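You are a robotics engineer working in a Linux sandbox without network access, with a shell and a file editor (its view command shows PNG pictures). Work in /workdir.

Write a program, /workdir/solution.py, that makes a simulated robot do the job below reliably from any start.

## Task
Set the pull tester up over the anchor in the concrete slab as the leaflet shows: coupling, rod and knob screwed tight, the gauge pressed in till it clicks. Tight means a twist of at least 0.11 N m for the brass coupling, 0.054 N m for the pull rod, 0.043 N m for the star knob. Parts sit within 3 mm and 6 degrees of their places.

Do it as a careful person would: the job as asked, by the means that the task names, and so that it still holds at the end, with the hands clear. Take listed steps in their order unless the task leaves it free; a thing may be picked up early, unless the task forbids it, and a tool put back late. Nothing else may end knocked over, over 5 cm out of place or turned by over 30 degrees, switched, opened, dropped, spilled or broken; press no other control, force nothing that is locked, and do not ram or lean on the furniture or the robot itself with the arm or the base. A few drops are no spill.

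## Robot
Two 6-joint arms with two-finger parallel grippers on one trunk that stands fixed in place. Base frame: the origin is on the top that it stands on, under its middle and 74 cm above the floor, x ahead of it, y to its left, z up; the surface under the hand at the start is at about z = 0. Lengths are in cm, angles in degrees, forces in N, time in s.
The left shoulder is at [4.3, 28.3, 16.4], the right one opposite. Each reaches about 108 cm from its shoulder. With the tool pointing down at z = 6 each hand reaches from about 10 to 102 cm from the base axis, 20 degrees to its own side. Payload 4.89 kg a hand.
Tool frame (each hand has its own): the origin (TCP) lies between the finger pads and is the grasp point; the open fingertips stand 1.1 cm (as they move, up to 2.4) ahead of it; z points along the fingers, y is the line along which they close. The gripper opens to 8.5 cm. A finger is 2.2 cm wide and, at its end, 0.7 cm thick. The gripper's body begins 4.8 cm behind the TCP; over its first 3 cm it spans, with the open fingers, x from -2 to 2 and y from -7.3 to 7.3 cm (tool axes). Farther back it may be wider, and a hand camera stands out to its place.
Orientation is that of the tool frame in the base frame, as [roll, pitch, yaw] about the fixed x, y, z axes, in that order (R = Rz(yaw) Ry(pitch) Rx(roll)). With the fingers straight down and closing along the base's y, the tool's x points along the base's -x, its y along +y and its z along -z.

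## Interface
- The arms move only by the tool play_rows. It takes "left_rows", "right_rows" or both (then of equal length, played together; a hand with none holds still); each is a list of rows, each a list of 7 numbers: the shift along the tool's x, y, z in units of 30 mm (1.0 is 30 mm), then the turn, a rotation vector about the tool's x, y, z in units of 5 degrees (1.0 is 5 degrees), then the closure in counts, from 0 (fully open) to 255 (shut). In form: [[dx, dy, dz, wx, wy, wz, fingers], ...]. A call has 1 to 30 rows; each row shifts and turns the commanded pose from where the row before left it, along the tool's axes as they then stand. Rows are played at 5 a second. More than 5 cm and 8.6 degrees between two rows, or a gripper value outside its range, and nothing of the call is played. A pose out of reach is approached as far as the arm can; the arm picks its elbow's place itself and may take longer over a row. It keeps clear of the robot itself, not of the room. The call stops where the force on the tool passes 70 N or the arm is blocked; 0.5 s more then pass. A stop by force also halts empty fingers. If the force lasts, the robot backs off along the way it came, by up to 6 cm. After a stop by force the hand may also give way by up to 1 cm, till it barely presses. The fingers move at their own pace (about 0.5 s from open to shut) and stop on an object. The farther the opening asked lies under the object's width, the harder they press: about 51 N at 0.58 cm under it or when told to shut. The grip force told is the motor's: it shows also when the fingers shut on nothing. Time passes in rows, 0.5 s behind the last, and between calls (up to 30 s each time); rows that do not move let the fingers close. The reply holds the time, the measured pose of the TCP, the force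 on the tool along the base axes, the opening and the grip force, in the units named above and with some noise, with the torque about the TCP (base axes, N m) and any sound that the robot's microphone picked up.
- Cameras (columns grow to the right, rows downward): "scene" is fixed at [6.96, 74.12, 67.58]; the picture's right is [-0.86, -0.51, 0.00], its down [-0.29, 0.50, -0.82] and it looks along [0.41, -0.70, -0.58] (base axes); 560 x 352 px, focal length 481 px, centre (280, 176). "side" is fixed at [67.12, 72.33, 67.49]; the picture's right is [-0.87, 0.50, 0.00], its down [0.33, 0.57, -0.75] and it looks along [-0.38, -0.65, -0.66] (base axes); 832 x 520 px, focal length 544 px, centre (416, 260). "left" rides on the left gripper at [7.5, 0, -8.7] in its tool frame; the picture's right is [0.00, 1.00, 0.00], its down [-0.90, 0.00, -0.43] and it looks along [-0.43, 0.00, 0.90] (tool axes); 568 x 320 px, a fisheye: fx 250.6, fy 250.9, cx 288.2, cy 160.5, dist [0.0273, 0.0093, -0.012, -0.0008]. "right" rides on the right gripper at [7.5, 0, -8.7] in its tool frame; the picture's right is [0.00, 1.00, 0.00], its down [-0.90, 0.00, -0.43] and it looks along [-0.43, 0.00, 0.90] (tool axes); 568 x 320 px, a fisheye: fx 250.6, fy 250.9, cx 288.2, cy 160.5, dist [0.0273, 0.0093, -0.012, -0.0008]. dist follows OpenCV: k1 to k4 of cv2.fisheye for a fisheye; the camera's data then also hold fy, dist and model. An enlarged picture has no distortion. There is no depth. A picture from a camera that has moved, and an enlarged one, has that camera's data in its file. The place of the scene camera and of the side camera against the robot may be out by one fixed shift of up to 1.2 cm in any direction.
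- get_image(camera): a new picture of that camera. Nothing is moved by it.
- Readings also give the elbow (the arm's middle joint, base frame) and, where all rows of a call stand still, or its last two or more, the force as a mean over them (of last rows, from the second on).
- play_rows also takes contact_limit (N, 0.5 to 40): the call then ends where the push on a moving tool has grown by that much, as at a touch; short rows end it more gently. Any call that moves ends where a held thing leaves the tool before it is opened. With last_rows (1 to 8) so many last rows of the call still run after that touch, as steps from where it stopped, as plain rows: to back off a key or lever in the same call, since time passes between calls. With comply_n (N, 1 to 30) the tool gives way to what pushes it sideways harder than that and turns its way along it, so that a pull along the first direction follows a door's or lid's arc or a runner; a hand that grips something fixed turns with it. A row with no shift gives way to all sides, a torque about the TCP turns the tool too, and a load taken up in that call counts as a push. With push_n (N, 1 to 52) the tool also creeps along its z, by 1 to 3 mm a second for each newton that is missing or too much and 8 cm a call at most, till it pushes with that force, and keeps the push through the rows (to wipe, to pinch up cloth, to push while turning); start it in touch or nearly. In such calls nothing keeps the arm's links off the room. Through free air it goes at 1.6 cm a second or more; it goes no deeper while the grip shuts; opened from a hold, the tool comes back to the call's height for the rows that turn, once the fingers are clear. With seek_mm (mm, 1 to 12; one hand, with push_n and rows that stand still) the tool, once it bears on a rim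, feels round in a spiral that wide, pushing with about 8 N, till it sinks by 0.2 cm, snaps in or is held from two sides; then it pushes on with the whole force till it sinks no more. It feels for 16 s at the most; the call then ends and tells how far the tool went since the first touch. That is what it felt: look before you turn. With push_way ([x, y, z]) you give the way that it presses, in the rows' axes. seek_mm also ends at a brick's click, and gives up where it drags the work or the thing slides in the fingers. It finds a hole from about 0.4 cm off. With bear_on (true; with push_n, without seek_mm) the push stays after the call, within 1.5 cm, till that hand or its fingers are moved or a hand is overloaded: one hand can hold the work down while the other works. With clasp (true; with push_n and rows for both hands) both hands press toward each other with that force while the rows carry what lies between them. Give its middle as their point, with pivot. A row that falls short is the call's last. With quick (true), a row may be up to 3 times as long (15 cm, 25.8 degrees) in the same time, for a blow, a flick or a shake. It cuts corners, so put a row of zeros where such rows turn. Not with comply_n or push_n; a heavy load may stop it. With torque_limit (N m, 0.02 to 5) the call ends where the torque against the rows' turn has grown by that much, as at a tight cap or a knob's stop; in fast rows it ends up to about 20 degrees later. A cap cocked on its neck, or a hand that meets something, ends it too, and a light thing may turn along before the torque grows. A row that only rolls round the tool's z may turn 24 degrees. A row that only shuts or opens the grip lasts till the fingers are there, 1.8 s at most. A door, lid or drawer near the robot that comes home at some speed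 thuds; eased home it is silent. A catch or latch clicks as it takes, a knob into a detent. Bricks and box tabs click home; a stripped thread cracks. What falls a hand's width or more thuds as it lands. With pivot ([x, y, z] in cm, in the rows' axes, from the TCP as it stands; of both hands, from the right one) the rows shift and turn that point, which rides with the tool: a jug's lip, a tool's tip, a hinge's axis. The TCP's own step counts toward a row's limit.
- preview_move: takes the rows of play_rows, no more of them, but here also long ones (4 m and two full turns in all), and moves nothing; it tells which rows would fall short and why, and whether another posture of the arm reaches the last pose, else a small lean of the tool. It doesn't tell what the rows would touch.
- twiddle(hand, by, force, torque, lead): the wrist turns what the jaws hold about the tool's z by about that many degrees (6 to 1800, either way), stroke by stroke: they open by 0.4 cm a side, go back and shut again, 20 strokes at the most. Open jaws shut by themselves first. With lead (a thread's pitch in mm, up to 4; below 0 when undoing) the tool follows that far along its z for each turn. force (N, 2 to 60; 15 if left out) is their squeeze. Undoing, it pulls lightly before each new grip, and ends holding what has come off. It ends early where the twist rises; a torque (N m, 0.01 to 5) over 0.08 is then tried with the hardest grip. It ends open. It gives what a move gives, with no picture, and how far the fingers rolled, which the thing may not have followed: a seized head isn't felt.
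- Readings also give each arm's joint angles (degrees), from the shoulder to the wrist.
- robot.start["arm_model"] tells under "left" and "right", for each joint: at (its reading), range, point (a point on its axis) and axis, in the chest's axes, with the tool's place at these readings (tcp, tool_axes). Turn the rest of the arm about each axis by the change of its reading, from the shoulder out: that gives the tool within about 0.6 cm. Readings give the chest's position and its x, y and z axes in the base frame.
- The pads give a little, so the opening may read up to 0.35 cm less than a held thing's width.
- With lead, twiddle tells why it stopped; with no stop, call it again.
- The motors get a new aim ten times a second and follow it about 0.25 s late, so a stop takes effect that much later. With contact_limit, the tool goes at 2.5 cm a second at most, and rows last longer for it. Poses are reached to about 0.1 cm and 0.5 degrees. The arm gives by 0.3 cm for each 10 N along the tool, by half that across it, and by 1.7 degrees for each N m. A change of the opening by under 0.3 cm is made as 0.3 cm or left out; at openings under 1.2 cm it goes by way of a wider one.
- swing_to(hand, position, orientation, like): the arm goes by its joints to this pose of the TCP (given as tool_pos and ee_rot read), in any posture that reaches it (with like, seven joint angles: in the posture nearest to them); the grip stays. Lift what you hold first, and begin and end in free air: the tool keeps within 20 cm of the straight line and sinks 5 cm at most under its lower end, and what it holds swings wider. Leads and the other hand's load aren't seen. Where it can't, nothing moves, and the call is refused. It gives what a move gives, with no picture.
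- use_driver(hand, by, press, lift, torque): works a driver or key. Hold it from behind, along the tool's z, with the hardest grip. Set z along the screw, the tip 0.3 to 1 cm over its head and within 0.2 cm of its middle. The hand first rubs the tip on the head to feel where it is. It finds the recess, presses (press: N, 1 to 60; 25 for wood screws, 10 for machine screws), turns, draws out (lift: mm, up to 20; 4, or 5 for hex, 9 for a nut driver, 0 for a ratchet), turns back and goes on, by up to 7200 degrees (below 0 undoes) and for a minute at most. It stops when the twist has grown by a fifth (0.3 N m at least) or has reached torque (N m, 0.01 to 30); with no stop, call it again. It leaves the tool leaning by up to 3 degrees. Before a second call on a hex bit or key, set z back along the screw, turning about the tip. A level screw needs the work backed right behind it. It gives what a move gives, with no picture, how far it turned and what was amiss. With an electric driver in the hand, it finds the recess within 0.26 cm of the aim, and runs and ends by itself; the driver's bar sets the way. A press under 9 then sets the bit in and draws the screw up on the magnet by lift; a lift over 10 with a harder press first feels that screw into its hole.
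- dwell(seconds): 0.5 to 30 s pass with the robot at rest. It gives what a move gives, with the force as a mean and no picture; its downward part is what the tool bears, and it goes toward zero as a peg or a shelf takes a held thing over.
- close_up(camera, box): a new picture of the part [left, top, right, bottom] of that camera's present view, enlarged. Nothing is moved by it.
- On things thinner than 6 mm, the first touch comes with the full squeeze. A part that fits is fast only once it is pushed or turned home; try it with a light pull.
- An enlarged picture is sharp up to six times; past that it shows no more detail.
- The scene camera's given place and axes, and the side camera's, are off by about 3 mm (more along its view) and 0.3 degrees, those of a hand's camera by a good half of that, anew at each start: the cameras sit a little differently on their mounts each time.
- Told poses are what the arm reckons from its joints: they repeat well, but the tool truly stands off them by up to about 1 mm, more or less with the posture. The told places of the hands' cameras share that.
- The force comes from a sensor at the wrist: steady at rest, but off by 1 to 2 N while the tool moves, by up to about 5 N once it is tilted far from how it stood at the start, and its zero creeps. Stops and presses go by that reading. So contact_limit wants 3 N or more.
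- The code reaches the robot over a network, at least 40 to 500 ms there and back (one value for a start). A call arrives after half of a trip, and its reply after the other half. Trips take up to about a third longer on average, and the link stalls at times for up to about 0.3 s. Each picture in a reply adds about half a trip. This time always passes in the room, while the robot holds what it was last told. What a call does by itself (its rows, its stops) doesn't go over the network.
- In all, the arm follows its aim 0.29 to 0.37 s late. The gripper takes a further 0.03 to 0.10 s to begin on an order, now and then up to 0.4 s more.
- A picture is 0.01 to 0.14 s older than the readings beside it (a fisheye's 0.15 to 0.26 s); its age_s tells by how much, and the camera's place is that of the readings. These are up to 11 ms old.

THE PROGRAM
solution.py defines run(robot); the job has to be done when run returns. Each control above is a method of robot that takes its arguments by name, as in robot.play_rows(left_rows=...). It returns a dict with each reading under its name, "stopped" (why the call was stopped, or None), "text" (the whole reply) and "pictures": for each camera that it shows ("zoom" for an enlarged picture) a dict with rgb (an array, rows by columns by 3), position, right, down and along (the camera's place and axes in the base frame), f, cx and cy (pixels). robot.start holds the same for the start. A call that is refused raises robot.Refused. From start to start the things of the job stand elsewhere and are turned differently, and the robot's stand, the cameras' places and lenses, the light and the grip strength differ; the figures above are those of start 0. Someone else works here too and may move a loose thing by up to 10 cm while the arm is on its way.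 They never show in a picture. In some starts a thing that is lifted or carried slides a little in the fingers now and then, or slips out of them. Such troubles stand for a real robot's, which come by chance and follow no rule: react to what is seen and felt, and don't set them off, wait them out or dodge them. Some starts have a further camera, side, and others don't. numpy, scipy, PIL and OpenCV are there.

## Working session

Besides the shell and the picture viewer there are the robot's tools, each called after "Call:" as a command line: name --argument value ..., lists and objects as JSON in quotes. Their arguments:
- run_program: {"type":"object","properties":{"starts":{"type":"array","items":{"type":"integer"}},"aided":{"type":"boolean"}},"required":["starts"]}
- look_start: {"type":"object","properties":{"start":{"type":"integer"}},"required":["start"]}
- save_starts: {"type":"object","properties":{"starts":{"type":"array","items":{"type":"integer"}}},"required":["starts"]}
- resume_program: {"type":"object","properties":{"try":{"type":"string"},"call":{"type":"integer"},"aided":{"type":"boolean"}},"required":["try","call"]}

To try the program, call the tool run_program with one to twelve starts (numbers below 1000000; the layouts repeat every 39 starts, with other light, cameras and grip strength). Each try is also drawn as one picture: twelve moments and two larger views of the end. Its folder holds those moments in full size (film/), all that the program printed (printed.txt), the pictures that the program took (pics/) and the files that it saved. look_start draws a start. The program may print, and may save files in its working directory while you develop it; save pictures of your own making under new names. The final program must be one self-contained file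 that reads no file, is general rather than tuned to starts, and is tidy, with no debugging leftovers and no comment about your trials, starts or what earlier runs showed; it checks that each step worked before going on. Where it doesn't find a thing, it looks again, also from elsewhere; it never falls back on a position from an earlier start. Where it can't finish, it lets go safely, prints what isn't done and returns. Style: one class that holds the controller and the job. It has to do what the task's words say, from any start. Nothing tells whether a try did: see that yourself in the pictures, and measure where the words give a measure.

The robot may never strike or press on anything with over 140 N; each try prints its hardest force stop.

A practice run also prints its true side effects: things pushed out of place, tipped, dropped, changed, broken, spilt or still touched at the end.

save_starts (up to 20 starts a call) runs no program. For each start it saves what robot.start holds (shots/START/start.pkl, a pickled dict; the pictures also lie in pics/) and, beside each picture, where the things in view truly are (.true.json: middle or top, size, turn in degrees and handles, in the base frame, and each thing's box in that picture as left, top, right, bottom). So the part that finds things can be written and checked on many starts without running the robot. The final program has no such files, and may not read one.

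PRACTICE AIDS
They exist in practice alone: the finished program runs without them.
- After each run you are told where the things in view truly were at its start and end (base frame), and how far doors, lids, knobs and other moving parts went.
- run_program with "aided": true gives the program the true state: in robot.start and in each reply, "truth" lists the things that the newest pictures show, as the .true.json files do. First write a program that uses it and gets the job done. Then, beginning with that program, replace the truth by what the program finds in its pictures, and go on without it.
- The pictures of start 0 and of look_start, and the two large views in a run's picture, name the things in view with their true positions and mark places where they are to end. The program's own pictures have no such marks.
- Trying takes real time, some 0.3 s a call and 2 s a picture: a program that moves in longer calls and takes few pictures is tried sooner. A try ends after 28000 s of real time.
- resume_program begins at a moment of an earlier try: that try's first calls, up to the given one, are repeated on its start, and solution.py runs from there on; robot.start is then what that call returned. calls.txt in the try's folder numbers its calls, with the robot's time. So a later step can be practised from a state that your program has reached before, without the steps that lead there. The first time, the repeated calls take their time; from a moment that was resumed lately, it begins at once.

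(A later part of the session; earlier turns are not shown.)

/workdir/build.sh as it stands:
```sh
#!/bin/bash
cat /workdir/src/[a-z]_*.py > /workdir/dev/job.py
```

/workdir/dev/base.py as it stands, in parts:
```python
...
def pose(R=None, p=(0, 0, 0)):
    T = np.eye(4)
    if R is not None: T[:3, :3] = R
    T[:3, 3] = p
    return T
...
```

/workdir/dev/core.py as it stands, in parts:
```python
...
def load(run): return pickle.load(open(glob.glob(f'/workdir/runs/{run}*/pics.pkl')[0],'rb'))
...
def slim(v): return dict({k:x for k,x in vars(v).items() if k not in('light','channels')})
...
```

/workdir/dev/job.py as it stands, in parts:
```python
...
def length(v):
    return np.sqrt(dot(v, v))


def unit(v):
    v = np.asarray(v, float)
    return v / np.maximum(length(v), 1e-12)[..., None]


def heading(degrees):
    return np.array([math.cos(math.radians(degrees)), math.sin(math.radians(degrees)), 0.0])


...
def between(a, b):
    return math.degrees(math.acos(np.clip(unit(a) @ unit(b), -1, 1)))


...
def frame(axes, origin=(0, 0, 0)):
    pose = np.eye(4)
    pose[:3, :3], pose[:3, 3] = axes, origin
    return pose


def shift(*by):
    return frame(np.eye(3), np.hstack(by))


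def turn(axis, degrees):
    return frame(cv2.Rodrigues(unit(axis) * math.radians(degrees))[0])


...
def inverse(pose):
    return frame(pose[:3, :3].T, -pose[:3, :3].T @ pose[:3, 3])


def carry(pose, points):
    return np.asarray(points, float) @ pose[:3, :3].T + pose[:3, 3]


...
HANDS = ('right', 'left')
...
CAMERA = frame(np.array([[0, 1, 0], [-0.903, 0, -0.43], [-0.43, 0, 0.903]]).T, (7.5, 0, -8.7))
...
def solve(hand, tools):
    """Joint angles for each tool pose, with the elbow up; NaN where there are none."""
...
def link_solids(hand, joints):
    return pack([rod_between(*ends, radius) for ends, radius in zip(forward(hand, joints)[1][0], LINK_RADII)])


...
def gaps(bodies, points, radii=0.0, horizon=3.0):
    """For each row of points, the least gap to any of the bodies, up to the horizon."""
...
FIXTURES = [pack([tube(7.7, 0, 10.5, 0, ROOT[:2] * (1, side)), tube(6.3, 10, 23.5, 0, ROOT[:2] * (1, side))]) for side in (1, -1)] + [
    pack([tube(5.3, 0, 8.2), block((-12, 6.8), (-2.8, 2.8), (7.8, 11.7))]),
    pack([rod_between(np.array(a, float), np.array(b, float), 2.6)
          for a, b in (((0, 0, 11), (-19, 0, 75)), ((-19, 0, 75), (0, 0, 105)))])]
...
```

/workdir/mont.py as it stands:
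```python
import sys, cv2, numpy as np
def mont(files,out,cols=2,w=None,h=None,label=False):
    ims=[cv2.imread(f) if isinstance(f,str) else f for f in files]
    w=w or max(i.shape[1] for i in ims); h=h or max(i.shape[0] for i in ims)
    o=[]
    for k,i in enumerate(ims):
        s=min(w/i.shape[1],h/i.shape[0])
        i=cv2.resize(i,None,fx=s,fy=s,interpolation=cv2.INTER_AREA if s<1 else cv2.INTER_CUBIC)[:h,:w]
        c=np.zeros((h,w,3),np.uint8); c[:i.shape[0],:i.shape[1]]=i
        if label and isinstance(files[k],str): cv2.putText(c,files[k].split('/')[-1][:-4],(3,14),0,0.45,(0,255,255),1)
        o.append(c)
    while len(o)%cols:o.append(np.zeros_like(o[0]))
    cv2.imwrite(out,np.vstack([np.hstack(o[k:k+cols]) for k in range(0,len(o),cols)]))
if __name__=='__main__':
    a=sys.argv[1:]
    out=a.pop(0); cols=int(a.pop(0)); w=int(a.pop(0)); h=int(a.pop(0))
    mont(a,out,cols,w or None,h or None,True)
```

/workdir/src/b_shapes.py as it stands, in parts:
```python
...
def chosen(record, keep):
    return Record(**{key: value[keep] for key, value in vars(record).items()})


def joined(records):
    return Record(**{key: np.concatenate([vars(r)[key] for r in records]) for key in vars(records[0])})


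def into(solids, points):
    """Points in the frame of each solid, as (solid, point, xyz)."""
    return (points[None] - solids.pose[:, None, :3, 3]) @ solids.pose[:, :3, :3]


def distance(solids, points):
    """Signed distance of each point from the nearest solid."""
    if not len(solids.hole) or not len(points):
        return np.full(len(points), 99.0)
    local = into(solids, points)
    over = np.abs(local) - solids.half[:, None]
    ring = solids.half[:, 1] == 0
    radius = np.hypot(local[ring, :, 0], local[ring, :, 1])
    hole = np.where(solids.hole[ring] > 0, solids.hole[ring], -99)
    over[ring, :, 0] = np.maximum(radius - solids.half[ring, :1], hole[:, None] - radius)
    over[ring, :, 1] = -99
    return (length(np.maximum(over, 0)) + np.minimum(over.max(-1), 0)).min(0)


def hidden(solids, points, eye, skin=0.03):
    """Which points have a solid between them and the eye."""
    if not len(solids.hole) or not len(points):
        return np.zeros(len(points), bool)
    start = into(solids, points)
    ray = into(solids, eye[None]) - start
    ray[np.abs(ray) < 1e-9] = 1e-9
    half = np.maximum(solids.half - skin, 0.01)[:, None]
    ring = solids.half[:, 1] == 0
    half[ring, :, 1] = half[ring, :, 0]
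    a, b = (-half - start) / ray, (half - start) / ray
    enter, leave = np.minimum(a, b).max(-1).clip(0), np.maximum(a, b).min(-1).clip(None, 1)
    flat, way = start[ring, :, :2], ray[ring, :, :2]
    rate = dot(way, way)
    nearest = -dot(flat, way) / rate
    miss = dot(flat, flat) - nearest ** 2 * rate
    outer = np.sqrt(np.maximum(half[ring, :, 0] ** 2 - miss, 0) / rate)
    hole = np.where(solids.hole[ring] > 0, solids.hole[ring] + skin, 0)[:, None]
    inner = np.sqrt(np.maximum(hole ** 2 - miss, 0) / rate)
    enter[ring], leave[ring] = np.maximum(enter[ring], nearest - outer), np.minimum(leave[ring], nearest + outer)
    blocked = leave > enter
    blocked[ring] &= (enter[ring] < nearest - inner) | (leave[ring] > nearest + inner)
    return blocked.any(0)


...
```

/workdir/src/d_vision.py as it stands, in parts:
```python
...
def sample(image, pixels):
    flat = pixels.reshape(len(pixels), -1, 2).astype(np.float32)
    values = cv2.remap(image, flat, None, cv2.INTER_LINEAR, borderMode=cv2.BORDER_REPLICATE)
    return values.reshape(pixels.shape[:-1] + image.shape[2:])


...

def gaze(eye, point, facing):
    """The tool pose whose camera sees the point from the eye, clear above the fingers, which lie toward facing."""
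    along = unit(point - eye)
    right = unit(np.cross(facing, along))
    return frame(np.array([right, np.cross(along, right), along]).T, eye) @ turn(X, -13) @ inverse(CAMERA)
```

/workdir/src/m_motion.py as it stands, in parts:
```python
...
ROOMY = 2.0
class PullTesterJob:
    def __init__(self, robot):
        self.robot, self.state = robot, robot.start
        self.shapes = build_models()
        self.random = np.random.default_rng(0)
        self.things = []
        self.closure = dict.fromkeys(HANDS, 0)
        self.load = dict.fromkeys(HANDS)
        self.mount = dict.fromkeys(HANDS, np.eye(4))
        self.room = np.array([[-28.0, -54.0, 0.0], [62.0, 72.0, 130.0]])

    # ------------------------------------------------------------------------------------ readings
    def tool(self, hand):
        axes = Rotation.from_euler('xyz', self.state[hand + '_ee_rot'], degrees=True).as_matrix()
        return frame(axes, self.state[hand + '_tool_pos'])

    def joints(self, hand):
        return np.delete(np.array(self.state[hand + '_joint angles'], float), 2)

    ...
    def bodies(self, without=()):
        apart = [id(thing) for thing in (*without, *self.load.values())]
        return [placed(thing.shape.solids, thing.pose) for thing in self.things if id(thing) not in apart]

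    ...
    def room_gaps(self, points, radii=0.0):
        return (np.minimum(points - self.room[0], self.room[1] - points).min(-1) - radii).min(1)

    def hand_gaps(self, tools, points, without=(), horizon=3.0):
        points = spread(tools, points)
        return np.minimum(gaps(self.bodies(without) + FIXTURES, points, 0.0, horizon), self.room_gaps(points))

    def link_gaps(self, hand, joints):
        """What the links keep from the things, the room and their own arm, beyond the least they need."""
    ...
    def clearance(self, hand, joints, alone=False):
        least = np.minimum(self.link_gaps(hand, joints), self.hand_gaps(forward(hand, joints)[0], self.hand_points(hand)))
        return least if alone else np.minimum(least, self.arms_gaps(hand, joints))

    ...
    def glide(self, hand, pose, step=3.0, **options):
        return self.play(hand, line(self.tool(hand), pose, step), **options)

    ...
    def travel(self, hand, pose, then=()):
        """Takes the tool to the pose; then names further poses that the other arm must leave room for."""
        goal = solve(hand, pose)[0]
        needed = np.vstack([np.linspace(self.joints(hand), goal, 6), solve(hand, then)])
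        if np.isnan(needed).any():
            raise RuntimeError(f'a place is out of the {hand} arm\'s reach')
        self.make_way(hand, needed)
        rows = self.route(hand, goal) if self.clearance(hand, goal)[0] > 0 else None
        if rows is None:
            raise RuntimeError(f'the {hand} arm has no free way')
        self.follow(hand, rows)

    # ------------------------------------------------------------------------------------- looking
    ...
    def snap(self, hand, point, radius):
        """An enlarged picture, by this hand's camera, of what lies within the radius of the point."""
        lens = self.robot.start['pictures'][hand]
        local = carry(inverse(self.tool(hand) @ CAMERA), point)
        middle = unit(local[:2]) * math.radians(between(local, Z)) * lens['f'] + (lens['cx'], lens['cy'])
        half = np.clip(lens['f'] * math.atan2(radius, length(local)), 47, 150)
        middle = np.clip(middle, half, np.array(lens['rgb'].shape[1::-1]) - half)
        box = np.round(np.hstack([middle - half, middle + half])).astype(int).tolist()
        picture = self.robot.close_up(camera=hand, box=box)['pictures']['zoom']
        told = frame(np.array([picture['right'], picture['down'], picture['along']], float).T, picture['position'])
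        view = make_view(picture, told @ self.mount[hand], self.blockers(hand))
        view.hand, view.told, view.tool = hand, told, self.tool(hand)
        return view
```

View /workdir/v/a.png

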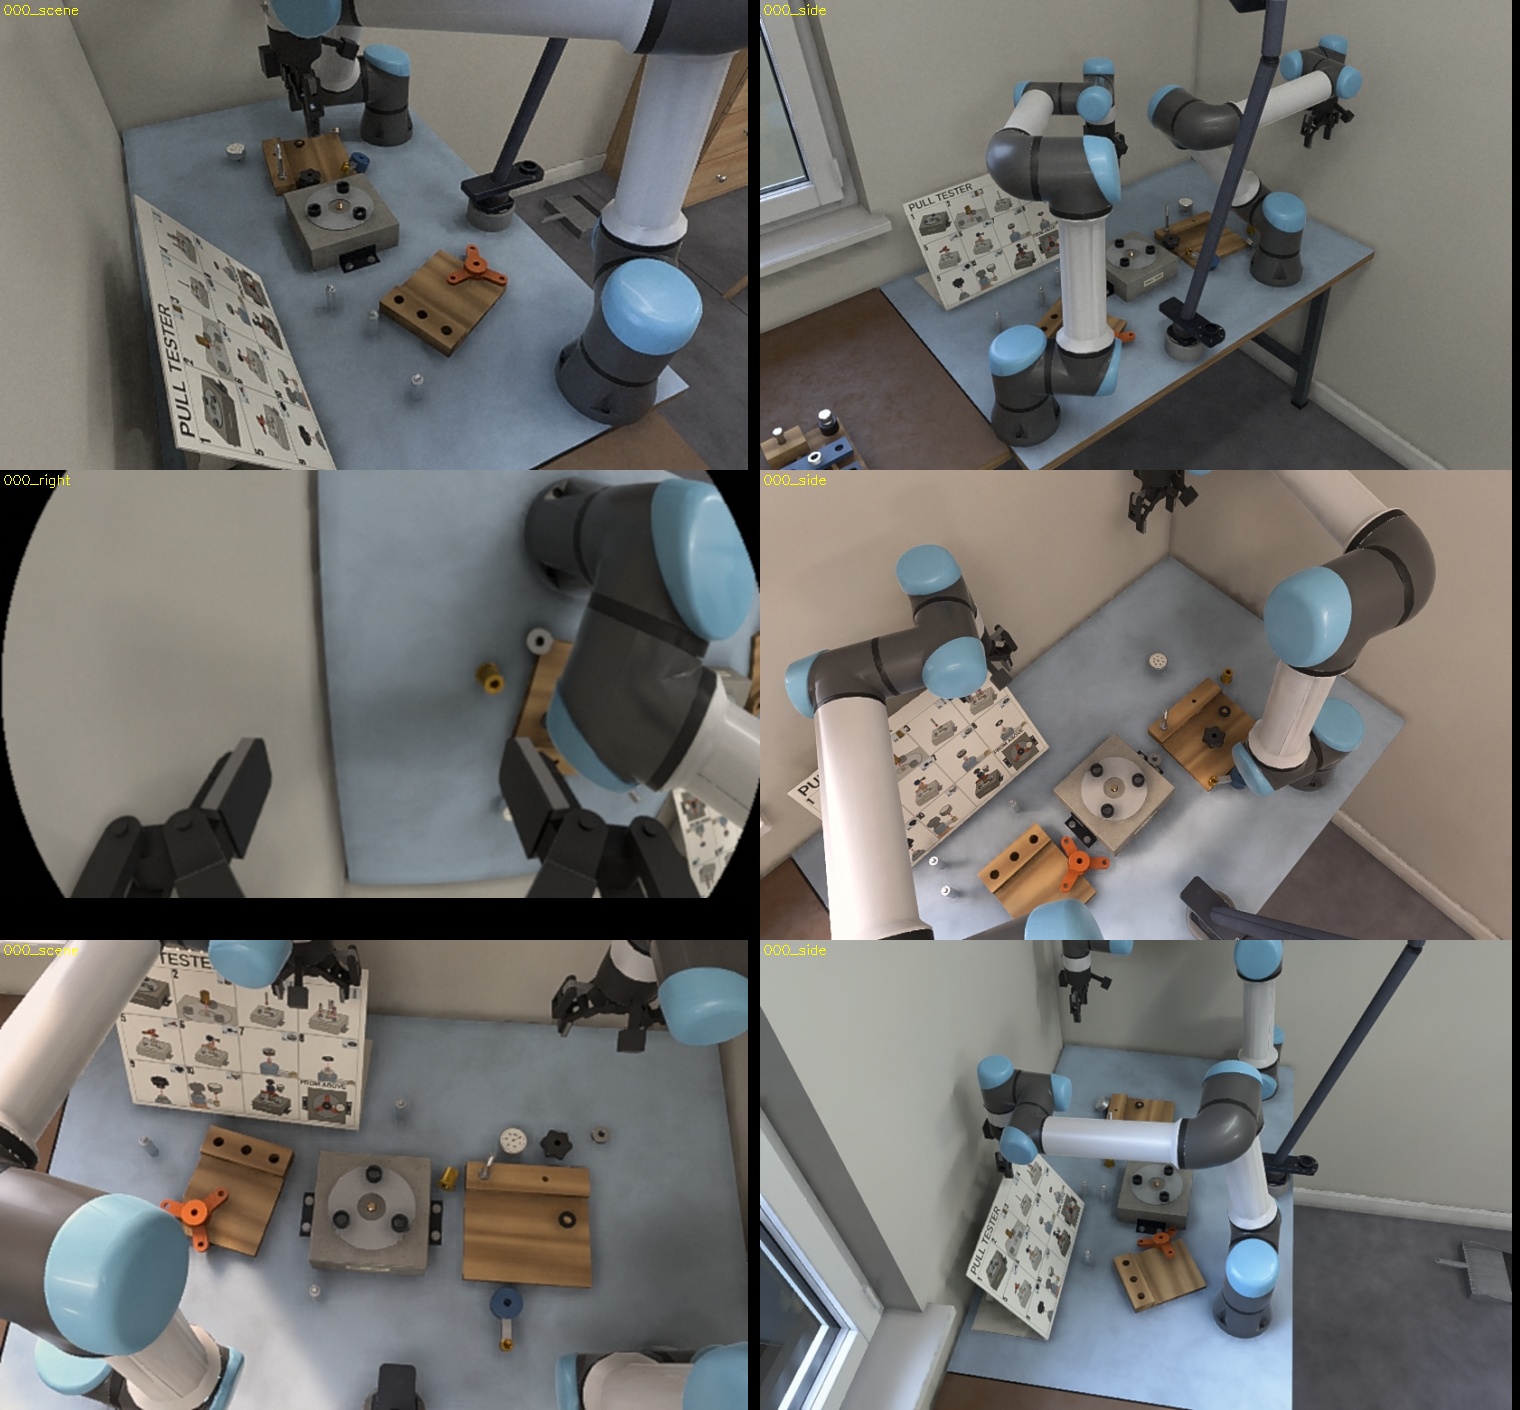

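```bash
cd /workdir; cat >> src/d_vision.py <<'E'


def camera_pose(picture):
    return frame(np.array([picture['right'], picture['down'], picture['along']], float).T, picture['position'])


def lens_pixels(picture, local):
    """Where a whole picture, plain or fisheye, shows points given in its camera's frame."""
    angle = np.arctan2(length(local[..., :2]), local[..., 2])
    if 'dist' in picture:
        reach = angle * np.polyval([*picture['dist'][::-1], 1], angle.clip(0, 1.3) ** 2)
    else:
        reach = np.tan(angle.clip(0, 1.5))
    return unit(local[..., :2]) * reach[..., None] * picture['f'] + (picture['cx'], picture['cy'])


def table_corner(pictures, size=(80, 120)):
    """The far right corner of the table, where the walls meet it: the top is bluer than all that borders it."""
    xs, ys = np.arange(-35, 95, 0.5), np.arange(-90, 85, 0.5)
    ground = np.stack(np.meshgrid(xs, ys, [0.0], indexing='ij'), -1)[:, :, 0]
    steps = [np.zeros(len(xs)), np.zeros(len(ys))]
    for picture in pictures:
        pixels = lens_pixels(picture, carry(inverse(camera_pose(picture)), ground))
        colour = np.log(sample(picture['rgb'].astype(np.float32), pixels) + 8)
        shown = np.all((pixels > 0) & (pixels < picture['rgb'].shape[1::-1]), -1) & (colour.max(-1) > 3.5)
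        blue = np.where(shown, colour[..., 2] - colour[..., 0], np.nan)
        for axis, across in enumerate(((ys > -50) & (ys < 45), (xs > -5) & (xs < 60))):
            step = np.nan_to_num(np.roll(blue, 2, axis) - np.roll(blue, -2, axis)).clip(-0.25, 0.25)
            steps[axis] += np.compress(across, step, 1 - axis).sum(1 - axis)
    far = np.where((xs > 55) & (xs < 85), steps[0] - np.roll(steps[0], 2 * size[0]), -np.inf)
    right = np.where((ys > -82) & (ys < -46), np.roll(steps[1], -2 * size[1]) - steps[1], -np.inf)
    return xs[np.argmax(far)], ys[np.argmax(right)]
E
./build.sh; cat > dev/t1.py <<'E'
from core import *
ims=[]
for n in range(20):
    s=pickle.load(open(f'/workdir/shots/{n}/start.pkl','rb')); P=s['pictures']
    c=table_corner([P[k] for k in ('scene','left','right')]); print(n,c,table_corner([P[k] for k in ('left','right')]),table_corner([P['scene']]),table_corner(P.values()), s['right_tool_pos'][1], s['right_elbow'][1],max(s['right_tool_pos'][0],s['left_tool_pos'][0]))
    p=P['right']; im=p['rgb'][:,:,::-1].copy()
    pts=np.array([[c[0],y,0] for y in np.arange(c[1],60,3)]+[[x,c[1],0] for x in np.arange(c[0]-80,c[0],3)])
    for u in lens_pixels(p,carry(inverse(camera_pose(p)),pts)): cv2.circle(im,(int(u[0]),int(u[1])),2,(0,0,255),-1)
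    ims.append(im)
mont(ims,'/workdir/v/a.png',4,380,214)
E
cd dev; python3 t1.py
```

```text
0 (np.float64(73.5), np.float64(-63.5)) (np.float64(73.0), np.float64(-62.0)) (np.float64(74.0), np.float64(-64.0)) (np.float64(73.5), np.float64(-62.5)) -26.8 -41.0 63.54
1 (np.float64(73.0), np.float64(-60.5)) (np.float64(73.5), np.float64(-58.0)) (np.float64(73.0), np.float64(-60.5)) (np.float64(73.5), np.float64(-56.5)) -22.64 -41.41 56.54
2 (np.float64(73.5), np.float64(-63.0)) (np.float64(73.0), np.float64(-62.0)) (np.float64(74.0), np.float64(-63.5)) (np.float64(73.5), np.float64(-61.5)) -44.38 -43.09 63.14
3 (np.float64(73.5), np.float64(-52.5)) (np.float64(73.5), np.float64(-53.0)) (np.float64(69.5), np.float64(-65.5)) (np.float64(73.0), np.float64(-52.5)) -31.63 -40.5 54.39
4 (np.float64(68.5), np.float64(-68.0)) (np.float64(68.0), np.float64(-68.0)) (np.float64(68.5), np.float64(-68.5)) (np.float64(68.5), np.float64(-68.0)) -46.21 -25.3 46.75
5 (np.float64(68.0), np.float64(-58.5)) (np.float64(68.0), np.float64(-58.5)) (np.float64(68.5), np.float64(-69.5)) (np.float64(68.5), np.float64(-58.5)) -38.82 -36.21 55.7
6 (np.float64(63.5), np.float64(-63.0)) (np.float64(63.5), np.float64(-63.0)) (np.float64(63.5), np.float64(-63.0)) (np.float64(63.5), np.float64(-63.5)) -29.14 -41.21 54.56
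7 (np.float64(68.5), np.float64(-62.0)) (np.float64(68.5), np.float64(-63.5)) (np.float64(67.5), np.float64(-62.0)) (np.float64(68.5), np.float64(-62.0)) -32.09 -41.3 55.34
8 (np.float64(63.0), np.float64(-63.0)) (np.float64(63.5), np.float64(-63.0)) (np.float64(63.0), np.float64(-62.0)) (np.float64(63.0), np.float64(-63.0)) -37.25 -40.69 53.35
9 (np.float64(74.0), np.float64(-67.0)) (np.float64(73.5), np.float64(-67.5)) (np.float64(74.0), np.float64(-67.0)) (np.float64(74.0), np.float64(-66.5)) -46.52 -39.4 51.76
10 (np.float64(63.5), np.float64(-63.5)) (np.float64(63.0), np.float64(-63.0)) (np.float64(64.0), np.float64(-51.0)) (np.float64(63.5), np.float64(-63.5)) -39.28 -38.31 55.23
11 (np.float64(73.5), np.float64(-53.0)) (np.float64(73.5), np.float64(-53.0)) (np.float64(73.5), np.float64(-53.5)) (np.float64(74.0), np.float64(-53.0)) -21.65 -41.42 51.82
12 (np.float64(73.0), np.float64(-63.0)) (np.float64(73.5), np.float64(-63.5)) (np.float64(73.0), np.float64(-62.5)) (np.float64(73.0), np.float64(-63.0)) -45.02 -42.19 59.44
13 (np.float64(73.5), np.float64(-63.5)) (np.float64(73.5), np.float64(-62.0)) (np.float64(73.0), np.float64(-63.5)) (np.float64(73.5), np.float64(-61.0)) -32.81 -40.11 55.8
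14 (np.float64(73.5), np.float64(-58.5)) (np.float64(73.5), np.float64(-57.0)) (np.float64(73.5), np.float64(-59.0)) (np.float64(73.5), np.float64(-57.0)) -23.95 -41.62 57.75
15 (np.float64(73.0), np.float64(-69.5)) (np.float64(73.0), np.float64(-68.0)) (np.float64(73.0), np.float64(-70.0)) (np.float64(73.5), np.float64(-68.0)) -48.41 -43.2 61.92
16 (np.float64(73.5), np.float64(-54.0)) (np.float64(73.5), np.float64(-50.5)) (np.float64(73.5), np.float64(-54.5)) (np.float64(73.5), np.float64(-54.5)) -33.17 -41.81 64.98
17 (np.float64(73.5), np.float64(-62.5)) (np.float64(73.5), np.float64(-62.5)) (np.float64(73.5), np.float64(-64.5)) (np.float64(73.5), np.float64(-61.5)) -47.91 -43.59 62.67
18 (np.float64(74.5), np.float64(-73.5)) (np.float64(73.5), np.float64(-73.5)) (np.float64(75.0), np.float64(-72.5)) (np.float64(74.5), np.float64(-73.0)) -65.91 -15.7 38.55
19 (np.float64(73.0), np.float64(-59.0)) (np.float64(73.5), np.float64(-58.0)) (np.float64(73.0), np.float64(-59.5)) (np.float64(73.0), np.float64(-58.5)) -34.71 -40.81 53.02
```

View /workdir/v/a.png

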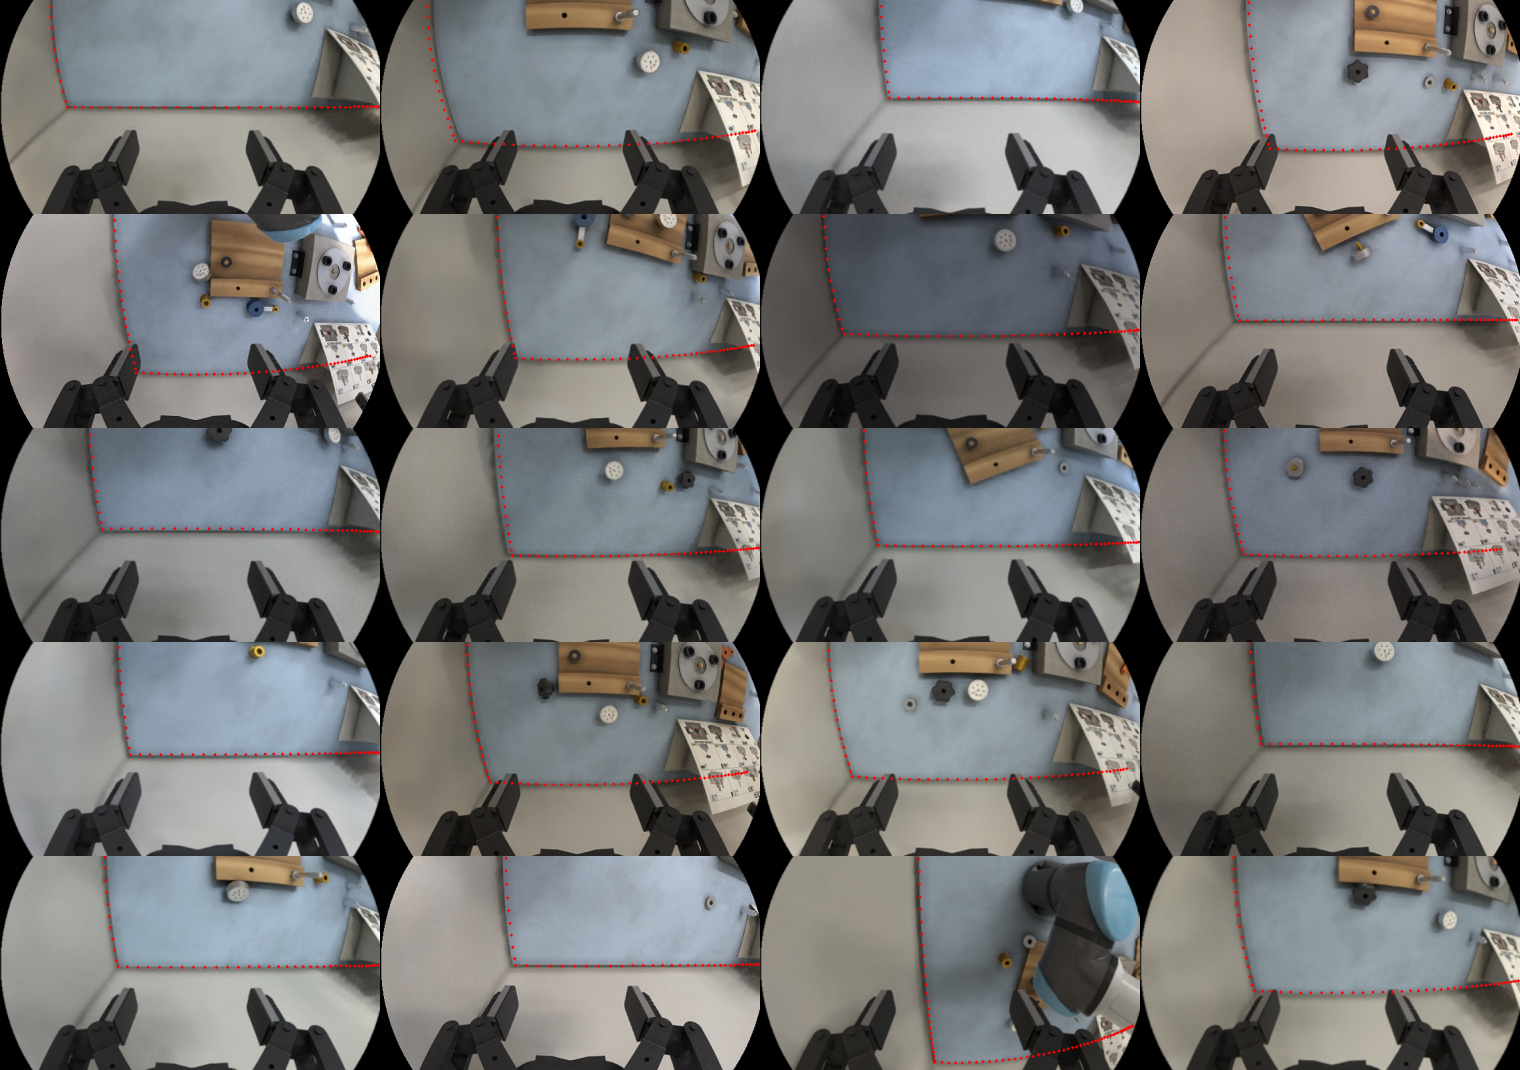

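```bash
cd /workdir/dev; cat > t1.py <<'E'
from core import *
ims=[]
for n in (1,16,14,13,0,3,7,17):
    s=pickle.load(open(f'/workdir/shots/{n}/start.pkl','rb')); P=s['pictures']
    xs, ys = np.arange(0, 85, 0.25), np.arange(-75, -40, 0.25)
    ground = np.stack(np.meshgrid(xs, ys, [0.0], indexing='ij'), -1)[:, :, 0]
    for k in ('right','scene'):
        p=P[k]; im=sample(p['rgb'],lens_pixels(p,carry(inverse(camera_pose(p)),ground)))[:,:,::-1].copy()
        for y in range(-73,-45,5): im[::6,int((y+75)*4)]=(0,0,255)
        ims.append(im)
mont(ims,'/workdir/v/a.png',8,190,460)
E
python3 t1.py
```

```text
(no output)
```

View /workdir/v/a.png

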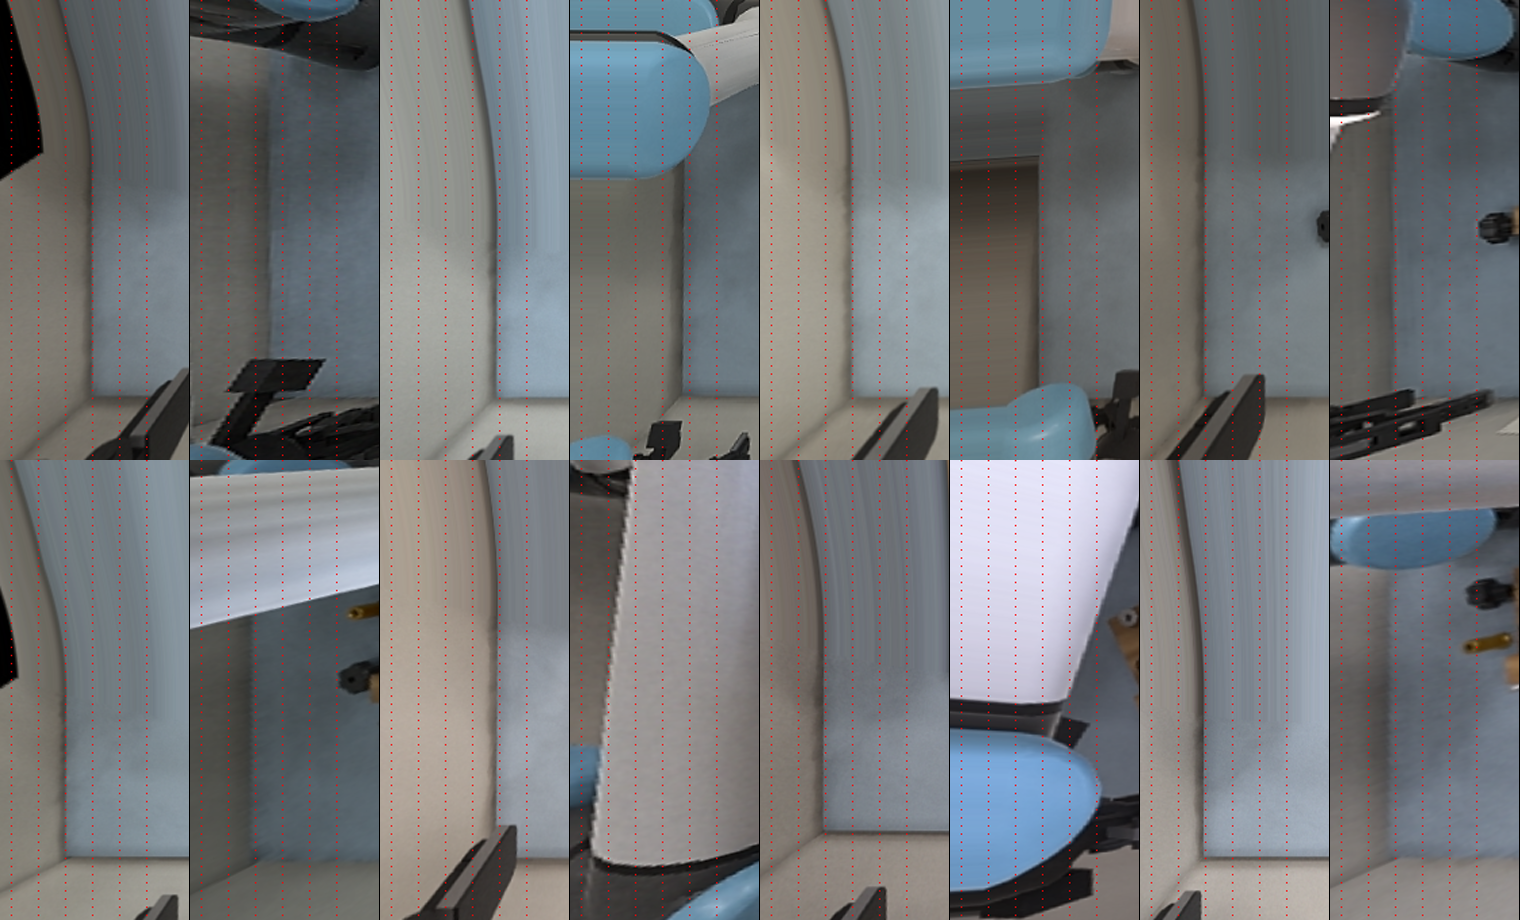

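```bash
cd /workdir; python3 - <<'E'
import re
p='/workdir/src/d_vision.py'; s=open(p).read()
i=s.index('def table_corner')
s=s[:i]+'''def table_corner(pictures):
    """The far right corner of the table, where the walls meet it: the top is bluer than they are."""
    xs, ys = np.arange(0, 90, 0.5), np.arange(-86, 5, 0.5)
    ground = np.stack(np.meshgrid(xs, ys, [0.0], indexing='ij'), -1)[:, :, 0]
    steps = np.zeros((2, len(xs), len(ys)))
    for picture in pictures:
        pixels = lens_pixels(picture, carry(inverse(camera_pose(picture)), ground))
        colour = np.log(sample(picture['rgb'].astype(np.float32), pixels) + 8)
        shown = np.all((pixels > 0) & (pixels < picture['rgb'].shape[1::-1]), -1) & (colour.max(-1) > 3.5)
        blue = np.where(shown, colour[..., 2] - colour[..., 0], np.nan)
        for axis in (0, 1):
            steps[axis] += np.nan_to_num(np.roll(blue, 2, axis) - np.roll(blue, -2, axis)).clip(-0.3, 0.3)
    score = steps[0, :, ::-1].cumsum(1)[:, ::-1] - steps[1].cumsum(0)
    score = np.where(((xs > 55) & (xs < 86))[:, None] & (ys > -83) & (ys < -47), score, -np.inf)
    far, right = np.unravel_index(np.argmax(score), score.shape)
    return xs[far], ys[right]
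'''
open(p,'w').write(s)
p='/workdir/src/m_motion.py'; s=open(p).read()
s=s.replace('''        self.room = np.array([[-28.0, -54.0, 0.0], [62.0, 72.0, 130.0]])
''','''        far, right = table_corner([robot.start['pictures'][camera] for camera in ('scene', *HANDS)])
        self.room = np.array([[-28.0, right - 0.5, 0.0], [far + 0.5, 75.0, 130.0]])
''')
s=s.replace('''        local = carry(inverse(self.tool(hand) @ CAMERA), point)
        middle = unit(local[:2]) * math.radians(between(local, Z)) * lens['f'] + (lens['cx'], lens['cy'])
''','''        local = carry(inverse(self.tool(hand) @ CAMERA), point)
        middle = lens_pixels(lens, local)
''')
s=s.replace('''        told = frame(np.array([picture['right'], picture['down'], picture['along']], float).T, picture['position'])
''','''        told = camera_pose(picture)
''')
open(p,'w').write(s)
E
./build.sh; cd dev; cat > t1.py <<'E'
from core import *
for n in range(20):
    s=pickle.load(open(f'/workdir/shots/{n}/start.pkl','rb')); P=s['pictures']
    J=PullTesterJob(Record(start=s))
    print(n,J.room[1,0],J.room[0,1],[J.clearance(h,J.joints(h)).round(1) for h in HANDS],end=' | ')
    for x,tx in ((10,8),(25,25),(39,45)):
      for y in (-44,-26,-8,10,28,44):
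        T=gaze(np.array([x,y,46.]),np.array([tx,y,0.]),X)
        print(''.join(h[0] if not np.isnan(solve(h,T)).any() and J.clearance(h,solve(h,T),True)>1.5 else '-' for h in HANDS),end=' ')
      print('/',end=' ')
    print()
E
python3 t1.py
```

```text
0 74.0 -64.0 [array([3.]), array([3.])] | -- -l rl rl r- -- / r- rl rl rl rl -l / r- r- rl rl -l -l / 
1 74.0 -59.0 [array([3.]), array([3.])] | -- -l -l rl r- -- / r- rl rl rl rl -l / -- r- rl rl -l -l / 
2 74.0 -64.0 [array([2.9]), array([3.])] | -- -l rl rl r- -- / r- rl rl rl rl -l / r- r- rl rl -l -l / 
3 74.0 -53.5 [array([2.6]), array([3.])] | -- -l -l rl r- -- / -- rl -l rl rl -l / -- r- rl rl -l -l / 
4 69.0 -69.0 [array([3.]), array([3.])] | -- -l rl rl r- -- / r- rl rl rl rl -l / r- r- rl rl -l -l / 
5 68.5 -59.0 [array([3.]), array([3.])] | -- -l -l rl r- -- / r- rl rl rl rl -l / -- r- rl rl -l -l / 
6 64.0 -64.0 [array([3.]), array([3.])] | -- -l rl rl r- -- / r- rl rl rl rl -l / r- r- rl rl -l -l / 
7 68.5 -64.0 [array([3.]), array([3.])] | -- -l rl rl r- -- / r- rl rl rl rl -l / r- r- rl rl -l -l / 
8 63.5 -64.0 [array([3.]), array([3.])] | -- -l rl rl r- -- / r- rl rl rl rl -l / r- r- rl rl -l -l / 
9 74.0 -69.5 [array([3.]), array([3.])] | -- -l rl rl r- -- / r- rl rl rl rl -l / r- r- rl rl -l -l / 
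10 64.0 -64.0 [array([3.]), array([3.])] | -- -l rl rl r- -- / r- rl rl rl rl -l / r- r- rl rl -l -l / 
11 74.0 -54.0 [array([3.]), array([3.])] | -- -l -l rl r- -- / -- rl -l rl rl -l / -- r- rl rl -l -l / 
12 73.5 -63.5 [array([2.2]), array([3.])] | -- -l rl rl r- -- / r- rl rl rl rl -l / r- r- rl rl -l -l / 
13 74.0 -64.0 [array([3.]), array([3.])] | -- -l rl rl r- -- / r- rl rl rl rl -l / r- r- rl rl -l -l / 
14 74.0 -59.0 [array([3.]), array([3.])] | -- -l -l rl r- -- / r- rl rl rl rl -l / -- r- rl rl -l -l / 
15 74.0 -70.0 [array([3.]), array([3.])] | -- -l rl rl r- -- / r- rl rl rl rl -l / r- r- rl rl -l -l / 
16 73.5 -54.5 [array([2.2]), array([3.])] | -- -l -l rl r- -- / -- rl rl rl rl -l / -- r- rl rl -l -l / 
17 74.0 -64.5 [array([0.8]), array([3.])] | -- -l rl rl r- -- / r- rl rl rl rl -l / r- r- rl rl -l -l / 
18 75.0 -74.0 [array([0.6]), array([3.])] | -- -l rl rl r- -- / r- rl rl rl rl -l / r- r- rl rl -l -l / 
19 74.0 -59.0 [array([3.]), array([3.])] | -- -l -l rl r- -- / r- rl rl rl rl -l / -- r- rl rl -l -l / 
```

```bash
cd /workdir; python3 - <<'E'
p='/workdir/src/d_vision.py'; s=open(p).read()
i=s.index('def gaze'); j=s.index('def camera_pose')
s=s[:i]+'''def gaze(eyes, point, facings):
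    """Tool poses whose camera sees the point from each eye, clear of the fingers, which lie toward the facing."""
    along = unit(point - eyes)
    right = unit(np.cross(facings, along))
    poses = np.tile(np.eye(4), (len(eyes), 1, 1))
    poses[:, :3] = np.stack([right, np.cross(along, right), along, eyes], -1)
    return poses @ turn(X, -13) @ inverse(CAMERA)


'''+s[j:]
open(p,'w').write(s)
p='/workdir/src/m_motion.py'; s=open(p).read()
s=s.replace('''        self.room = np.array([[-28''','''        self.floor = 0.0
        self.active = 'right'
        self.room = np.array([[-28''')
s=s.replace('''        return np.minimum(gaps(self.bodies(without) + FIXTURES, points, 0.0, horizon), self.room_gaps(points))
''','''        return np.min([gaps(self.bodies(without) + FIXTURES, points, 0.0, horizon), self.room_gaps(points),
                       points[..., 2].min(1) - self.floor], 0)
''')
s=s.replace('''            raise RuntimeError(f'the {hand} arm has no free way')
''','''            raise RuntimeError(f'the {hand} arm has no free way')
        self.active = hand
''')
s+='''
    def behold(self, point, radius, wish, hands=HANDS, unlike=()):
        """A picture of the point from as near the wished offset as a camera gets, but not from the unlike eyes."""
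        rays = np.array([unit(wish)] + [Z + math.tan(math.radians(slant)) * heading(angle)
                                        for slant in (8, 16, 25, 35, 45) for angle in range(0, 360, 30)])
        eyes = np.vstack([point + unit(rays) * length(wish) * scale for scale in (1, 1.35)])
        costs = 6 * length(eyes - point - wish) / length(wish)
        for eye in unlike:
            costs += 12 * np.maximum(0.55 - length(unit(eyes - point) - unit(eye - point)), 0)
        world = joined(self.bodies() + FIXTURES)
        world = chosen(world, distance_each(world, point) > 0.8)
        costs += 9 * np.array([hidden(world, point[None], eye)[0] for eye in eyes])
        facings = np.array([heading(angle) for angle in range(0, 360, 30)])
        tools = gaze(np.repeat(eyes, len(facings), 0), point, np.tile(facings, (len(eyes), 1)))
        options = []
        for hand in hands:
            joints = solve(hand, tools)
            effort = (np.repeat(costs, len(facings)) + np.abs(joints - self.joints(hand)).max(1) / 70
                      + 1.5 * (hand != self.active))
            options += [(effort[i], hand, i, joints[i]) for i in np.nonzero(~np.isnan(effort))[0]]
        failures = 0
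        for _, hand, index, joints in sorted(options, key=lambda option: option[:3]):
            arm = chosen(link_solids(hand, joints), slice(4))
            if (hidden(arm, point[None], eyes[index // len(facings)], -1.5)[0]
                    or self.link_gaps(hand, joints)[0] < 1 or self.clearance(hand, joints, alone=True)[0] < ROOMY):
                continue
            try:
                self.travel(hand, tools[index])
                return self.snap(hand, point, radius)
            except RuntimeError:
                failures += 1
                if failures == 4:
                    break
        return None
'''
open(p,'w').write(s)
p='/workdir/src/b_shapes.py'; s=open(p).read()
i=s.index('def distance('); j=s.index('def hidden')
s=s[:i]+'''def distances(solids, points):
    """Signed distance from each solid to each point."""
    local = into(solids, points)
    over = np.abs(local) - solids.half[:, None]
    ring = solids.half[:, 1] == 0
    radius = np.hypot(local[ring, :, 0], local[ring, :, 1])
    hole = np.where(solids.hole[ring] > 0, solids.hole[ring], -99)
    over[ring, :, 0] = np.maximum(radius - solids.half[ring, :1], hole[:, None] - radius)
    over[ring, :, 1] = -99
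    return length(np.maximum(over, 0)) + np.minimum(over.max(-1), 0)


def distance(solids, points):
    return distances(solids, points).min(0, initial=99.0)


'''+s[j:]
open(p,'w').write(s)
p='/workdir/src/m_motion.py'; s=open(p).read()
s=s.replace("distance_each(world, point) > 0.8","distances(world, point[None])[:, 0] > 0.8")
open(p,'w').write(s)
E
./build.sh
cat > solution.py <<'E'
import sys; sys.path.insert(0,'/workdir/dev')
from core import *
def run(robot):
    J=PullTesterJob(robot); t0=time.process_time()
    for h in HANDS:
        T=J.tool(h); J.glide(h,shift(0,0,max(0,36-T[2,3]))@T,4,still=1)
    J.floor=29
    far,right=J.room[1,0],J.room[0,1]
    out=[]
    for k,dy in enumerate((26,44,62,80,98)):
        for dx in (57,41,25)[::1 if k%2 else -1]:
            p=np.array([far-dx,right+dy,0.])
            v=J.behold(p,20,46*Z,HANDS[:2] if dy<80 else HANDS[::-1])
            if v is None: print('none',p); continue
            out.append(slim(v)); print(v.hand[0],(v.pose[:3,3]-p).round(0),end=' ')
    pickle.dump(dict(views=out,room=J.room),open('survey.pkl','wb'))
    print(J.state['time'],time.process_time()-t0)
E
```

```text
(no output)
```

Call:
run_program --starts '[3]'

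```text
start 3: the program ran to its end; ended at 58 s after 35 calls; force stops 0; side effects: none; picture: runs/007_start3/film.png
truly, at the start (base frame, cm): tester leg middle [19.3, 19.2, 3.2], turned 59.0 degrees; tester leg middle [46.1, 25.7, 3.2], turned -128.0 degrees; tester leg middle [46.5, 13.1, 3.2], turned -9.0 degrees; tester bridge middle [25.0, 38.9, 2.5], turned -116.0 degrees; load cell middle [22.2, -6.8, 2.0], turned 12.0 degrees; thrust bearing middle [49.9, -4.5, 0.6], turned 153.0 degrees; hardened washer middle [33.3, -22.6, 2.5], turned -90.0 degrees; brass coupling middle [50.1, 2.7, 1.7], turned -91.0 degrees; pull rod middle [40.3, -8.4, 7.1], turned -90.0 degrees; star knob middle [47.5, -25.5, 1.6], turned 64.0 degrees; force gauge middle [17.5, -27.1, 2.0], turned 31.0 degrees; pull tester leaflet middle [61.3, 30.3, 13.3], turned -91.0 degrees; gauge holder middle [32.5, -16.0, 1.4], turned -90.0 degrees; leg and bridge holder middle [25.6, 34.8, 1.5], turned -92.0 degrees
truly, at the end (base frame, cm): tester leg middle [19.3, 19.2, 3.2], turned 59.0 degrees; tester leg middle [46.1, 25.7, 3.2], turned -128.0 degrees; tester leg middle [46.5, 13.1, 3.2], turned -9.0 degrees; tester bridge middle [25.0, 38.9, 2.5], turned -116.0 degrees; load cell middle [22.2, -6.8, 2.0], turned 12.0 degrees; thrust bearing middle [49.9, -4.5, 0.6], turned 153.0 degrees; hardened washer middle [33.3, -22.6, 2.5], turned -90.0 degrees; brass coupling middle [50.1, 2.7, 1.7], turned -91.0 degrees; pull rod middle [40.3, -8.4, 7.1], turned -90.0 degrees; star knob middle [47.5, -25.5, 1.6], turned 64.0 degrees; force gauge middle [17.5, -27.1, 2.0], turned 31.0 degrees; leg and bridge holder middle [25.6, 34.8, 1.5], turned -92.0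 degrees
r [-0.  0. 46.] r [-0. -0. 46.] r [ 6.  0. 46.] r [ 6.  3. 46.] r [-0. -0. 46.] r [-0. -0. 46.] r [-0. -0. 46.] r [-0.  0. 46.] r [ 0. -0. 46.] r [-0. -0. 46.] r [-0. -0. 46.] r [-0.  0. 46.] r [ 0. -6. 46.] r [ 0. -0. 46.] r [-0.  0. 46.] 57.2 1.446596616
```

```bash
cd /workdir/dev; cat > t1.py <<'E'
from core import *
D=pickle.load(open(sys.argv[1],'rb'))
ims=[v['rgb'][:,:,::-1] for v in D['views']]
print([(v['rgb'].shape,round(v['f'])) for v in D['views']][:3])
mont(ims,'/workdir/v/a.png',5,380,380)
E
python3 t1.py ../runs/007_start3/survey.pkl
```

```text
[((568, 568, 3), 570), ((568, 568, 3), 567), ((568, 568, 3), 570)]
```

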